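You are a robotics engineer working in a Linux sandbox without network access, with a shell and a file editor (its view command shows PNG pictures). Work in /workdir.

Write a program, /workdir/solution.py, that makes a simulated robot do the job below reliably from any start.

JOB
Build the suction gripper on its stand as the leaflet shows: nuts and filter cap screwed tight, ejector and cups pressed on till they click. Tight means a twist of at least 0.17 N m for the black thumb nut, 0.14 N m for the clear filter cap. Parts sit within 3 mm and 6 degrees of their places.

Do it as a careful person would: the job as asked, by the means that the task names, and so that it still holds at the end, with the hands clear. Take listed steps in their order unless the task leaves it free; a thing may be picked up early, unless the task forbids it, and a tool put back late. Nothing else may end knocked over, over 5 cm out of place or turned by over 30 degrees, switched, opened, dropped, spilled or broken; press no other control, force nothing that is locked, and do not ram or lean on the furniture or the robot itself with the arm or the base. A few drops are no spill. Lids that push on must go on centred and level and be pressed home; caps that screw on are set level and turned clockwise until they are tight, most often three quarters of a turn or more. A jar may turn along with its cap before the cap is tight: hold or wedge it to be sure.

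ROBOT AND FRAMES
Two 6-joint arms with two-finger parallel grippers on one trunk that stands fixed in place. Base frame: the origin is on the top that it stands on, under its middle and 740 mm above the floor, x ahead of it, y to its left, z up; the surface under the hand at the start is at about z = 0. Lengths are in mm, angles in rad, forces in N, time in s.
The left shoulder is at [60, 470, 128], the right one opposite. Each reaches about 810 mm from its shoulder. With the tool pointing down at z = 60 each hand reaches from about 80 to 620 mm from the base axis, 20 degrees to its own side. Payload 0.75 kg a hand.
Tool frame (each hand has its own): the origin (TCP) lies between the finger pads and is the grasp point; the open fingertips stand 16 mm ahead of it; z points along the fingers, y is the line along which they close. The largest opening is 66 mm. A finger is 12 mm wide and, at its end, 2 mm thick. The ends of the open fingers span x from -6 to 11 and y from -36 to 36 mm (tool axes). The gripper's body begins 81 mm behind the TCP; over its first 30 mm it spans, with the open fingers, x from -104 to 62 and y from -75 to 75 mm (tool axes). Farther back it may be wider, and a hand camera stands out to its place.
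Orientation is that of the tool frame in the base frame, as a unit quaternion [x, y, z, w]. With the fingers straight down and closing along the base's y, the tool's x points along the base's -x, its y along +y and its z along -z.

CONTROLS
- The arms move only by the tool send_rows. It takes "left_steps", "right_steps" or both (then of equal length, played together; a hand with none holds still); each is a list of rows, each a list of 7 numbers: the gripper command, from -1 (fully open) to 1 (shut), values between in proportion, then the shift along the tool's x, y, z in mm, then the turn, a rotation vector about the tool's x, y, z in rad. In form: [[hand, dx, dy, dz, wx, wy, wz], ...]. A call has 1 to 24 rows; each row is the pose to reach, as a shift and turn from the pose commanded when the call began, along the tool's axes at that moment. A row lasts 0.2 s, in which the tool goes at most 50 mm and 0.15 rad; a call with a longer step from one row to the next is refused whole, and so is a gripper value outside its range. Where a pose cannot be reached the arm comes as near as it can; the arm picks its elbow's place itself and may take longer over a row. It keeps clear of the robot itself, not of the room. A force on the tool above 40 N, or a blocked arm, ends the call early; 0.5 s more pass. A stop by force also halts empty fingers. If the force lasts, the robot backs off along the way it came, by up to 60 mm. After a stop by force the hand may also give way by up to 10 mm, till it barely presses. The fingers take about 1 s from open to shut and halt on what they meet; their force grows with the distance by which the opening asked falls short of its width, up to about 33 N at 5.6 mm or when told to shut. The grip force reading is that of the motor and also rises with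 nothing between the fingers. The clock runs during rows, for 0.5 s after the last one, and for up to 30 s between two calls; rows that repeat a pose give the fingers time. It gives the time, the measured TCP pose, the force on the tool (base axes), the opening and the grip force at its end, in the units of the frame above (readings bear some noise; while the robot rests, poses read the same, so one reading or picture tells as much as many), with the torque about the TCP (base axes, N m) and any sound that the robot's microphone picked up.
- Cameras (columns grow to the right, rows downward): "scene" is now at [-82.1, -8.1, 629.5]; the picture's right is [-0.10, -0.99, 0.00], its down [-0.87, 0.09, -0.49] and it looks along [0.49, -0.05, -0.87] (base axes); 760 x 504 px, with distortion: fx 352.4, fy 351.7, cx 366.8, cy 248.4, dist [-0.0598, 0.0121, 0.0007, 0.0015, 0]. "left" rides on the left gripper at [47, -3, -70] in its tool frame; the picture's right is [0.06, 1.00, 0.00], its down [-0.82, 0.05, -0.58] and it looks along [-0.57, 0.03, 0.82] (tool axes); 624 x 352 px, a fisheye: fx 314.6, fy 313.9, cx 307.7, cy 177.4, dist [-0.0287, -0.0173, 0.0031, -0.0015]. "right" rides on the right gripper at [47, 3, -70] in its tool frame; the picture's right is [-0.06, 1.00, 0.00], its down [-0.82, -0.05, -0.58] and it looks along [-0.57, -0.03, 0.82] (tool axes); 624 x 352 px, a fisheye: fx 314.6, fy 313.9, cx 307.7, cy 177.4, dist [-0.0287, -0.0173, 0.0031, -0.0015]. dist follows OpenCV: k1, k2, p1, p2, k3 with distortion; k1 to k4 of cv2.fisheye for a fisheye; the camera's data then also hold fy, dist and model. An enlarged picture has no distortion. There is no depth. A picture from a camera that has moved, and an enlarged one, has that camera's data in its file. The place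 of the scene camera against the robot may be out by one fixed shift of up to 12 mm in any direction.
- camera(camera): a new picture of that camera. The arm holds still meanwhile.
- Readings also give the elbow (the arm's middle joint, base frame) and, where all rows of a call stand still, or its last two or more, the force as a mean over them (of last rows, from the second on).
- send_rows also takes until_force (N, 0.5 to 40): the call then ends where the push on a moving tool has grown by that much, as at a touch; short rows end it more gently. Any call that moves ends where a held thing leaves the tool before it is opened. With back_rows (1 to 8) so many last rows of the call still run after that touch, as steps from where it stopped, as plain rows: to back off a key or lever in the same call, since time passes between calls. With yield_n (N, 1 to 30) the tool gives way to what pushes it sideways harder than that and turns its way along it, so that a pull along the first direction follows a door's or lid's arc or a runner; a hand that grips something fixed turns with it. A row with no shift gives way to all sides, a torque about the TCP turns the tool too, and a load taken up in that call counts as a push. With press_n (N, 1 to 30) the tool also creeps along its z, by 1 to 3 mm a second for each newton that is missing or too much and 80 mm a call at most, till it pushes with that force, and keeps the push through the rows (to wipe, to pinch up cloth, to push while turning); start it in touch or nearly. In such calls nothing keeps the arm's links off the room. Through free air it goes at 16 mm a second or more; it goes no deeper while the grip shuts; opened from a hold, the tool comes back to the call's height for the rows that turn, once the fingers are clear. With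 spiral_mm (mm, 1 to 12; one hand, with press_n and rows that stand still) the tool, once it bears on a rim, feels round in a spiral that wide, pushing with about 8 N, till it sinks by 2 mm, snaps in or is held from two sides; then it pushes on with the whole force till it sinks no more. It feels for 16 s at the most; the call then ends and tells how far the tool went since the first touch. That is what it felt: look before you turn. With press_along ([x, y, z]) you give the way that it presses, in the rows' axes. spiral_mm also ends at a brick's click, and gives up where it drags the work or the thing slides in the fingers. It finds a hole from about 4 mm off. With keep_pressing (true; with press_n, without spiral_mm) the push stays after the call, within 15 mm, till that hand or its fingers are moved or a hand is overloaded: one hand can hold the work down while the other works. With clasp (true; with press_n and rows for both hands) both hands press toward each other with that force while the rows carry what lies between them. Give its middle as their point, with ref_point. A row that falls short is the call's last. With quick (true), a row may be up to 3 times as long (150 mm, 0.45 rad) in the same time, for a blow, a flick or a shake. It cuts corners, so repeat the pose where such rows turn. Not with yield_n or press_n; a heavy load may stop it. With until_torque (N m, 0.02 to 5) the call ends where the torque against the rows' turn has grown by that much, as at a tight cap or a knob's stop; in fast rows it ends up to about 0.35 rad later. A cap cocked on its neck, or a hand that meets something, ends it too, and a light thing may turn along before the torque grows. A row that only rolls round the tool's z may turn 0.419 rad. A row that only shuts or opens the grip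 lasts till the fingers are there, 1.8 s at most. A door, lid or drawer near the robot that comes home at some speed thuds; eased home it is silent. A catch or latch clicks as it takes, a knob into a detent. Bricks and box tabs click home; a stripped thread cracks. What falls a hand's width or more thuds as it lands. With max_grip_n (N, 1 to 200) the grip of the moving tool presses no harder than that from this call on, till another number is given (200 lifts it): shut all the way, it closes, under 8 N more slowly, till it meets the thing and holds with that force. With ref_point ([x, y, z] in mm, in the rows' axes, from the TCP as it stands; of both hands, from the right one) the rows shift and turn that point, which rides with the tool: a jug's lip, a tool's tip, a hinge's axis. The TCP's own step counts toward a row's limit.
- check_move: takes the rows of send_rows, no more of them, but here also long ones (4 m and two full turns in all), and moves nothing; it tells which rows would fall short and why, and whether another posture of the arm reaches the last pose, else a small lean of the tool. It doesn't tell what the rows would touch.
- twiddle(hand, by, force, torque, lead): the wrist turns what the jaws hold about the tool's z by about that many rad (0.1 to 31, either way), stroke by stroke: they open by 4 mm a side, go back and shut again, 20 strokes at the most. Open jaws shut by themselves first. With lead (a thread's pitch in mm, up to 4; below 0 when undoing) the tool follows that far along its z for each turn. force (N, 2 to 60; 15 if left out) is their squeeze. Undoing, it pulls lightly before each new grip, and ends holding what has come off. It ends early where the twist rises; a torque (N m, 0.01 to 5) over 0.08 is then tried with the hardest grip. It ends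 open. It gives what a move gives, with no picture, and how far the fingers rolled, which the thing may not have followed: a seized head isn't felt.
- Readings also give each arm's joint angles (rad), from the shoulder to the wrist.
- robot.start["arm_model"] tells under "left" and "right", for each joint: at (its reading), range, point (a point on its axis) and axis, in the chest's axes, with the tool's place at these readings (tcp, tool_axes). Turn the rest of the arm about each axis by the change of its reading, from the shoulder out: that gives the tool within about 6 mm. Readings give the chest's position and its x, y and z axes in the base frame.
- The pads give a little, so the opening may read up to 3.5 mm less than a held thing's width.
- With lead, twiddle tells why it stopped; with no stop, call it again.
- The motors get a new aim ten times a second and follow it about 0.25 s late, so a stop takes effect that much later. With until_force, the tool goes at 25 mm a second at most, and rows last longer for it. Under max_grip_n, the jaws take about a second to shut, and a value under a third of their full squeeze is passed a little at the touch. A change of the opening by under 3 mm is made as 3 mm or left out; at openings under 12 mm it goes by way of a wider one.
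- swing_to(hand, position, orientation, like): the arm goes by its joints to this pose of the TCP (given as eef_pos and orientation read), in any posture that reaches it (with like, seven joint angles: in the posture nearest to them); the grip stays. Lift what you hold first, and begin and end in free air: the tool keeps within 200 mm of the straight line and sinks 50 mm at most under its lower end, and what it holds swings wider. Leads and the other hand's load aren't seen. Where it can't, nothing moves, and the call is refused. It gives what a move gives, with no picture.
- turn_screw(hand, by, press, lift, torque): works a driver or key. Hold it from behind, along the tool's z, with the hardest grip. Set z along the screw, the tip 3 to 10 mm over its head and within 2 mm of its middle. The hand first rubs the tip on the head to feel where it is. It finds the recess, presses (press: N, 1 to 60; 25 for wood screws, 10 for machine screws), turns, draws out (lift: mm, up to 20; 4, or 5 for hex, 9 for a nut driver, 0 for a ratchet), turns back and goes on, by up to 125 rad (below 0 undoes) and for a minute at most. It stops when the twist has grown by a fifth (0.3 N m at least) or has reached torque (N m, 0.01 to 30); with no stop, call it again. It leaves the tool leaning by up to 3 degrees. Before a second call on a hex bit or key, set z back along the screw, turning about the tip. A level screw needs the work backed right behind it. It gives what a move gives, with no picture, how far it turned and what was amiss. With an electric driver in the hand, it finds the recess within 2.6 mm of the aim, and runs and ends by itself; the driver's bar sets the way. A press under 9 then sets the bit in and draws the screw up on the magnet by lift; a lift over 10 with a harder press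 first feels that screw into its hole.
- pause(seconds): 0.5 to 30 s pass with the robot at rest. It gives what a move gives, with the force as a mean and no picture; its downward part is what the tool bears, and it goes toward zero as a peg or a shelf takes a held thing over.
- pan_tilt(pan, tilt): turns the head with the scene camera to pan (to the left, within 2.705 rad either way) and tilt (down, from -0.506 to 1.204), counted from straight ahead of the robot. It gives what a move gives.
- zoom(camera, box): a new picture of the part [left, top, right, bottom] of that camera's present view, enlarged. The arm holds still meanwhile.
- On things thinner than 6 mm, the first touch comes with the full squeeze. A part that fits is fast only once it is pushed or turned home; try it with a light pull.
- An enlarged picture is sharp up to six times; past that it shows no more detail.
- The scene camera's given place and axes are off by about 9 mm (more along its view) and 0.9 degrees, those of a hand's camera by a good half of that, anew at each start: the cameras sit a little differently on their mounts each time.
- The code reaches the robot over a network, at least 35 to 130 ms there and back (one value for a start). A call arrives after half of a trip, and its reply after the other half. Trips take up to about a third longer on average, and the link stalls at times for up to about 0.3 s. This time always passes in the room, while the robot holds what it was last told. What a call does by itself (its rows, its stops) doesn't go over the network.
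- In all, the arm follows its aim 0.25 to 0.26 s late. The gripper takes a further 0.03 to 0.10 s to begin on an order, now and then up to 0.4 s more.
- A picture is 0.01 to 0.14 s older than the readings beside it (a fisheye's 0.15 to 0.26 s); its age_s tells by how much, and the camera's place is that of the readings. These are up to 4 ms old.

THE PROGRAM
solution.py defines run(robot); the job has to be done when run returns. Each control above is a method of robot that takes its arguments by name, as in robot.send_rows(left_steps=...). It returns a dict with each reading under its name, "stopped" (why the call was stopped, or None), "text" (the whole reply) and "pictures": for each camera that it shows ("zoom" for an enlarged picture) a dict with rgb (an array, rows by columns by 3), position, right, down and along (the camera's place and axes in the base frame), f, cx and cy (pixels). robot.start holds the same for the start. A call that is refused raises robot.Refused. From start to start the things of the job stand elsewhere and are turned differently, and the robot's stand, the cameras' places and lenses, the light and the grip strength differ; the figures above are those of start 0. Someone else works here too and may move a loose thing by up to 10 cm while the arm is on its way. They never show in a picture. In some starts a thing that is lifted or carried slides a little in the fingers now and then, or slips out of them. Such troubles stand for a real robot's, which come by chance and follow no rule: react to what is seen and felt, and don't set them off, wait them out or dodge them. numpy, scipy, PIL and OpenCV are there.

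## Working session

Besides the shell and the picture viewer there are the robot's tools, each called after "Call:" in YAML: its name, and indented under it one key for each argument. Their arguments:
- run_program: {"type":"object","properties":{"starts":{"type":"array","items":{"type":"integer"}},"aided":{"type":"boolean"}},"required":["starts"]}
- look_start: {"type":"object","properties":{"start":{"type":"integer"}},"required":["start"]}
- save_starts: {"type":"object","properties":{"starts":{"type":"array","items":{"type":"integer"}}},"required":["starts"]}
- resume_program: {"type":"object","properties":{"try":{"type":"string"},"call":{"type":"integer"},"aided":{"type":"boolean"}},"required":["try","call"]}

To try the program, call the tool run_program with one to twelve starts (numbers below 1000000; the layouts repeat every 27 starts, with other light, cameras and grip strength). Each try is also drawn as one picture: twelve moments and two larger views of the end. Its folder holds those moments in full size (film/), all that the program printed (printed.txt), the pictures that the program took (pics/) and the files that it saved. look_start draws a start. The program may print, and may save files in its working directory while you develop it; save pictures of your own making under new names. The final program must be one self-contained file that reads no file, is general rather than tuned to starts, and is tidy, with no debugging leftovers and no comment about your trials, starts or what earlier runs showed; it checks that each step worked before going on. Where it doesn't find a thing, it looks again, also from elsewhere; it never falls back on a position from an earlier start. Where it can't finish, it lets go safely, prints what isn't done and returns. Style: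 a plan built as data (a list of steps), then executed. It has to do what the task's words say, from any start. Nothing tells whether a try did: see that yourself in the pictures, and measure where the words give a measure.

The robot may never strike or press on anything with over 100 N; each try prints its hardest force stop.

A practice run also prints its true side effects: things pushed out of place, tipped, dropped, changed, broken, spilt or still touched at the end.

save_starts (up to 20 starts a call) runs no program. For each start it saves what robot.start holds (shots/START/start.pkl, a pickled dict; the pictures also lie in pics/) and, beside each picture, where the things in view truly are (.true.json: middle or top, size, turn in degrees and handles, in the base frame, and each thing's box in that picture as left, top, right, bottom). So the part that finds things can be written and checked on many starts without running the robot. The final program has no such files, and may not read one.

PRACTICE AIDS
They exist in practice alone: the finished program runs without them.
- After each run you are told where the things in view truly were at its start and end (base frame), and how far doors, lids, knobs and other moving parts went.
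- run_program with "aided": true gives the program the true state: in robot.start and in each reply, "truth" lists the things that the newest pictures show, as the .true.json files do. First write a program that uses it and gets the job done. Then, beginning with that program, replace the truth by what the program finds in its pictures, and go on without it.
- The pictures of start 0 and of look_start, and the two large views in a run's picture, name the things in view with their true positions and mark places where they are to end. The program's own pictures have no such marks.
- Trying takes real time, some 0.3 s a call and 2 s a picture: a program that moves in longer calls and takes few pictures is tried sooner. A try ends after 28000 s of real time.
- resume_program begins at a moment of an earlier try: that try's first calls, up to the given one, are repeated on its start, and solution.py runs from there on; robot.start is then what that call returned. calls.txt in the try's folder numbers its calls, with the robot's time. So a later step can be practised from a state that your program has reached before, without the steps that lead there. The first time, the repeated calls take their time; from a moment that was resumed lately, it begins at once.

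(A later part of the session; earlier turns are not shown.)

Call:
resume_program:
  try: "058_start165"
  call: 724
  aided: true

```text
start 165: the program ran to its end; ended at 1293 s after 1 calls; force stops 0; side effects: none; picture: runs/059_start165/film.png
truly, at the start (base frame, mm): blue manifold middle [75.0, 235.0, 23.0], turned -104.0 degrees; keeper plate middle [227.0, 306.0, 16.0], turned -127.0 degrees; white filter middle [330.0, -162.0, 11.0], turned 82.0 degrees; brass plunger middle [95.0, -42.0, 28.0], turned -163.0 degrees; brass plunger middle [395.0, -218.0, 28.0], turned -71.0 degrees; brass plunger middle [46.0, -66.0, 28.0], turned 167.0 degrees; brass plunger middle [297.0, -463.0, 28.0], turned -155.0 degrees; black thumb nut middle [272.0, -187.0, 8.0], turned -147.0 degrees; black thumb nut middle [382.0, -459.0, 8.0], turned 170.0 degrees; clear filter cap middle [348.0, -21.0, 18.0], turned 131.0 degrees; vacuum ejector middle [85.0, -302.0, 9.0], turned -20.0 degrees; red suction cup middle [130.0, -138.0, 10.0], turned 104.0 degrees; red suction cup middle [286.0, -355.0, 10.0], turned -11.0 degrees; red suction cup middle [187.0, -176.0, 10.0], turned 40.0 degrees; red suction cup middle [333.0, -416.0, 24.0], turned 24.0 degrees; plunger holder middle [210.0, -310.0, 9.0], turned -90.0 degrees
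truly, at the end (base frame, mm): blue manifold middle [245.0, -21.0, 51.0], turned -90.0 degrees; keeper plate middle [245.0, 21.0, 55.0], turned 90.0 degrees; white filter middle [245.0, -122.0, 67.0], turned 10.0 degrees; brass plunger middle [229.0, -3.0, 64.0], turned -42.0 degrees; brass plunger middle [229.0, 47.0, 64.0], turned 78.0 degrees; black thumb nut middle [245.0, -39.0, 66.0], turned -49.0 degrees; black thumb nut middle [246.0, 83.0, 66.0], turned 122.0 degrees; clear filter cap middle [245.0, -122.0, 66.0], turned -18.0 degrees; vacuum ejector middle [245.0, -80.0, 68.0], turned -90.0 degrees; red suction cup middle [229.0, -3.0, 95.0], turned 171.0 degrees; red suction cup middle [261.0, -3.0, 95.0], turned 116.0 degrees; red suction cup middle [262.0, 47.0, 97.0], turned 49.0 degrees; red suction cup middle [229.0, 47.0, 95.0], turned -1.0 degrees; fittings holder middle [330.0, -310.0, 7.0], turned -90.0 degrees; plunger holder middle [210.0, -310.0, 9.0], turned -90.0 degrees; keeper rest middle [227.0, 306.0, 6.0], turned -127.0 degrees
blue manifold [245.0, -21.0, 51.0] tilt 0
keeper plate [245.0, 21.0, 55.0] tilt 0
white filter [245.0, -122.0, 67.0] tilt 0
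brass plunger [229.0, -3.0, 64.0] tilt 0
brass plunger [229.0, 47.0, 64.0] tilt 0
brass plunger [261.0, -3.0, 64.0] tilt 0
black thumb nut [245.0, -39.0, 66.0] tilt 0
black thumb nut [246.0, 83.0, 66.0] tilt 0
clear filter cap [245.0, -122.0, 66.0] tilt 0
vacuum ejector [245.0, -80.0, 68.0] tilt 1
red suction cup [229.0, -3.0, 95.0] tilt 1
red suction cup [261.0, -3.0, 95.0] tilt 1
red suction cup [262.0, 47.0, 97.0] tilt 1
red suction cup [229.0, 47.0, 95.0] tilt 0
fittings holder [330.0, -310.0, 7.0] tilt 0
plunger holder [210.0, -310.0, 9.0] tilt 0
```

Call:
resume_program:
  try: "058_start166"
  call: 783
  aided: true

```text
start 166: the program ran to its end; ended at 1439 s after 1 calls; force stops 0; side effects: none; picture: runs/060_start166/film.png
truly, at the start (base frame, mm): blue manifold middle [6.0, 293.0, 23.0], turned -12.0 degrees; keeper plate middle [286.0, 253.0, 16.0], turned -98.0 degrees; white filter middle [111.0, -12.0, 11.0], turned 108.0 degrees; brass plunger middle [400.0, -214.0, 28.0], turned 48.0 degrees; brass plunger middle [41.0, -127.0, 28.0], turned -128.0 degrees; brass plunger middle [-47.0, -129.0, 28.0], turned -140.0 degrees; brass plunger middle [486.0, -176.0, 28.0], turned -180.0 degrees; black thumb nut middle [96.0, -92.0, 8.0], turned 123.0 degrees; black thumb nut middle [277.0, 71.0, 8.0], turned -161.0 degrees; clear filter cap middle [342.0, -326.0, 18.0], turned -40.0 degrees; vacuum ejector middle [249.0, -455.0, 9.0], turned -179.0 degrees; red suction cup middle [123.0, 117.0, 14.0], turned -150.0 degrees; red suction cup middle [338.0, -419.0, 10.0], turned -180.0 degrees; red suction cup middle [259.0, 8.0, 10.0], turned -68.0 degrees; red suction cup middle [223.0, -222.0, 10.0], turned 112.0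 degrees; keeper rest middle [286.0, 253.0, 6.0], turned -98.0 degrees
truly, at the end (base frame, mm): blue manifold middle [195.0, 29.0, 51.0], turned -90.0 degrees; keeper plate middle [194.0, 72.0, 55.0], turned 90.0 degrees; white filter middle [195.0, -71.0, 67.0], turned 128.0 degrees; brass plunger middle [179.0, 97.0, 64.0], turned 7.0 degrees; brass plunger middle [179.0, 47.0, 64.0], turned 175.0 degrees; black thumb nut middle [195.0, 11.0, 66.0], turned -168.0 degrees; black thumb nut middle [195.0, 133.0, 66.0], turned 77.0 degrees; clear filter cap middle [195.0, -72.0, 66.0], turned -179.0 degrees; vacuum ejector middle [195.0, -30.0, 68.0], turned -89.0 degrees; red suction cup middle [211.0, 47.0, 96.0], turned -31.0 degrees; red suction cup middle [210.0, 97.0, 97.0], turned 166.0 degrees; red suction cup middle [179.0, 97.0, 96.0], turned -167.0 degrees; red suction cup middle [179.0, 47.0, 96.0], turned -71.0 degrees; fittings holder middle [280.0, -260.0, 7.0], turned -90.0 degrees; keeper rest middle [285.0, 253.0, 6.0], turned -98.0 degrees; leaflet middle [473.0, 135.0, 133.0], turned -96.0 degrees
blue manifold [195.0, 29.0, 51.0] tilt 0
keeper plate [194.0, 72.0, 55.0] tilt 0
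white filter [195.0, -71.0, 67.0] tilt 0
brass plunger [211.0, 97.0, 64.0] tilt 0
brass plunger [179.0, 97.0, 64.0] tilt 0
brass plunger [179.0, 47.0, 64.0] tilt 0
black thumb nut [195.0, 11.0, 66.0] tilt 0
black thumb nut [195.0, 133.0, 66.0] tilt 0
clear filter cap [195.0, -72.0, 66.0] tilt 0
vacuum ejector [195.0, -30.0, 68.0] tilt 1
red suction cup [211.0, 47.0, 96.0] tilt 3
red suction cup [210.0, 97.0, 97.0] tilt 2
red suction cup [179.0, 97.0, 96.0] tilt 0
red suction cup [179.0, 47.0, 96.0] tilt 1
fittings holder [280.0, -260.0, 7.0] tilt 0
keeper rest [285.0, 253.0, 6.0] tilt 0
```

```bash
cd /workdir && cp /tmp/final_058.py solution.py && cmp solution.py runs/058_start165/solution.py && echo restored
```

```text
restored
```

```bash
cd /workdir && cmp solution.py runs/058_start174/solution.py && echo "solution.py is the tested build" && grep -c -E "_DEV|open\(|truth" solution.py; cat runs/058_start1{65,66,67,68,69,70,71,72,73,74}/printed.txt | sort | uniq -c | sort -rn
```

```text
solution.py is the tested build
0
     10 The suction gripper is built.
      2 set on nut 1: the nut slipped out of the fingers
      2 press on cup 4: the cup isn't where it was
      1 set the manifold on the stand: the manifold slipped out of the fingers
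      1 put in plunger 4: the plunger slipped out of the fingers
      1 put in plunger 2: the plunger slipped out of the fingers
      1 press on cup 4: the cup slipped out of the fingers
      1 press on cup 4: the cup doesn't go into its seat
      1 press on cup 2: the cup doesn't come free
      1 press on cup 1: the cup slipped out of the fingers
      1 press on cup 1: the cup isn't where it was
```

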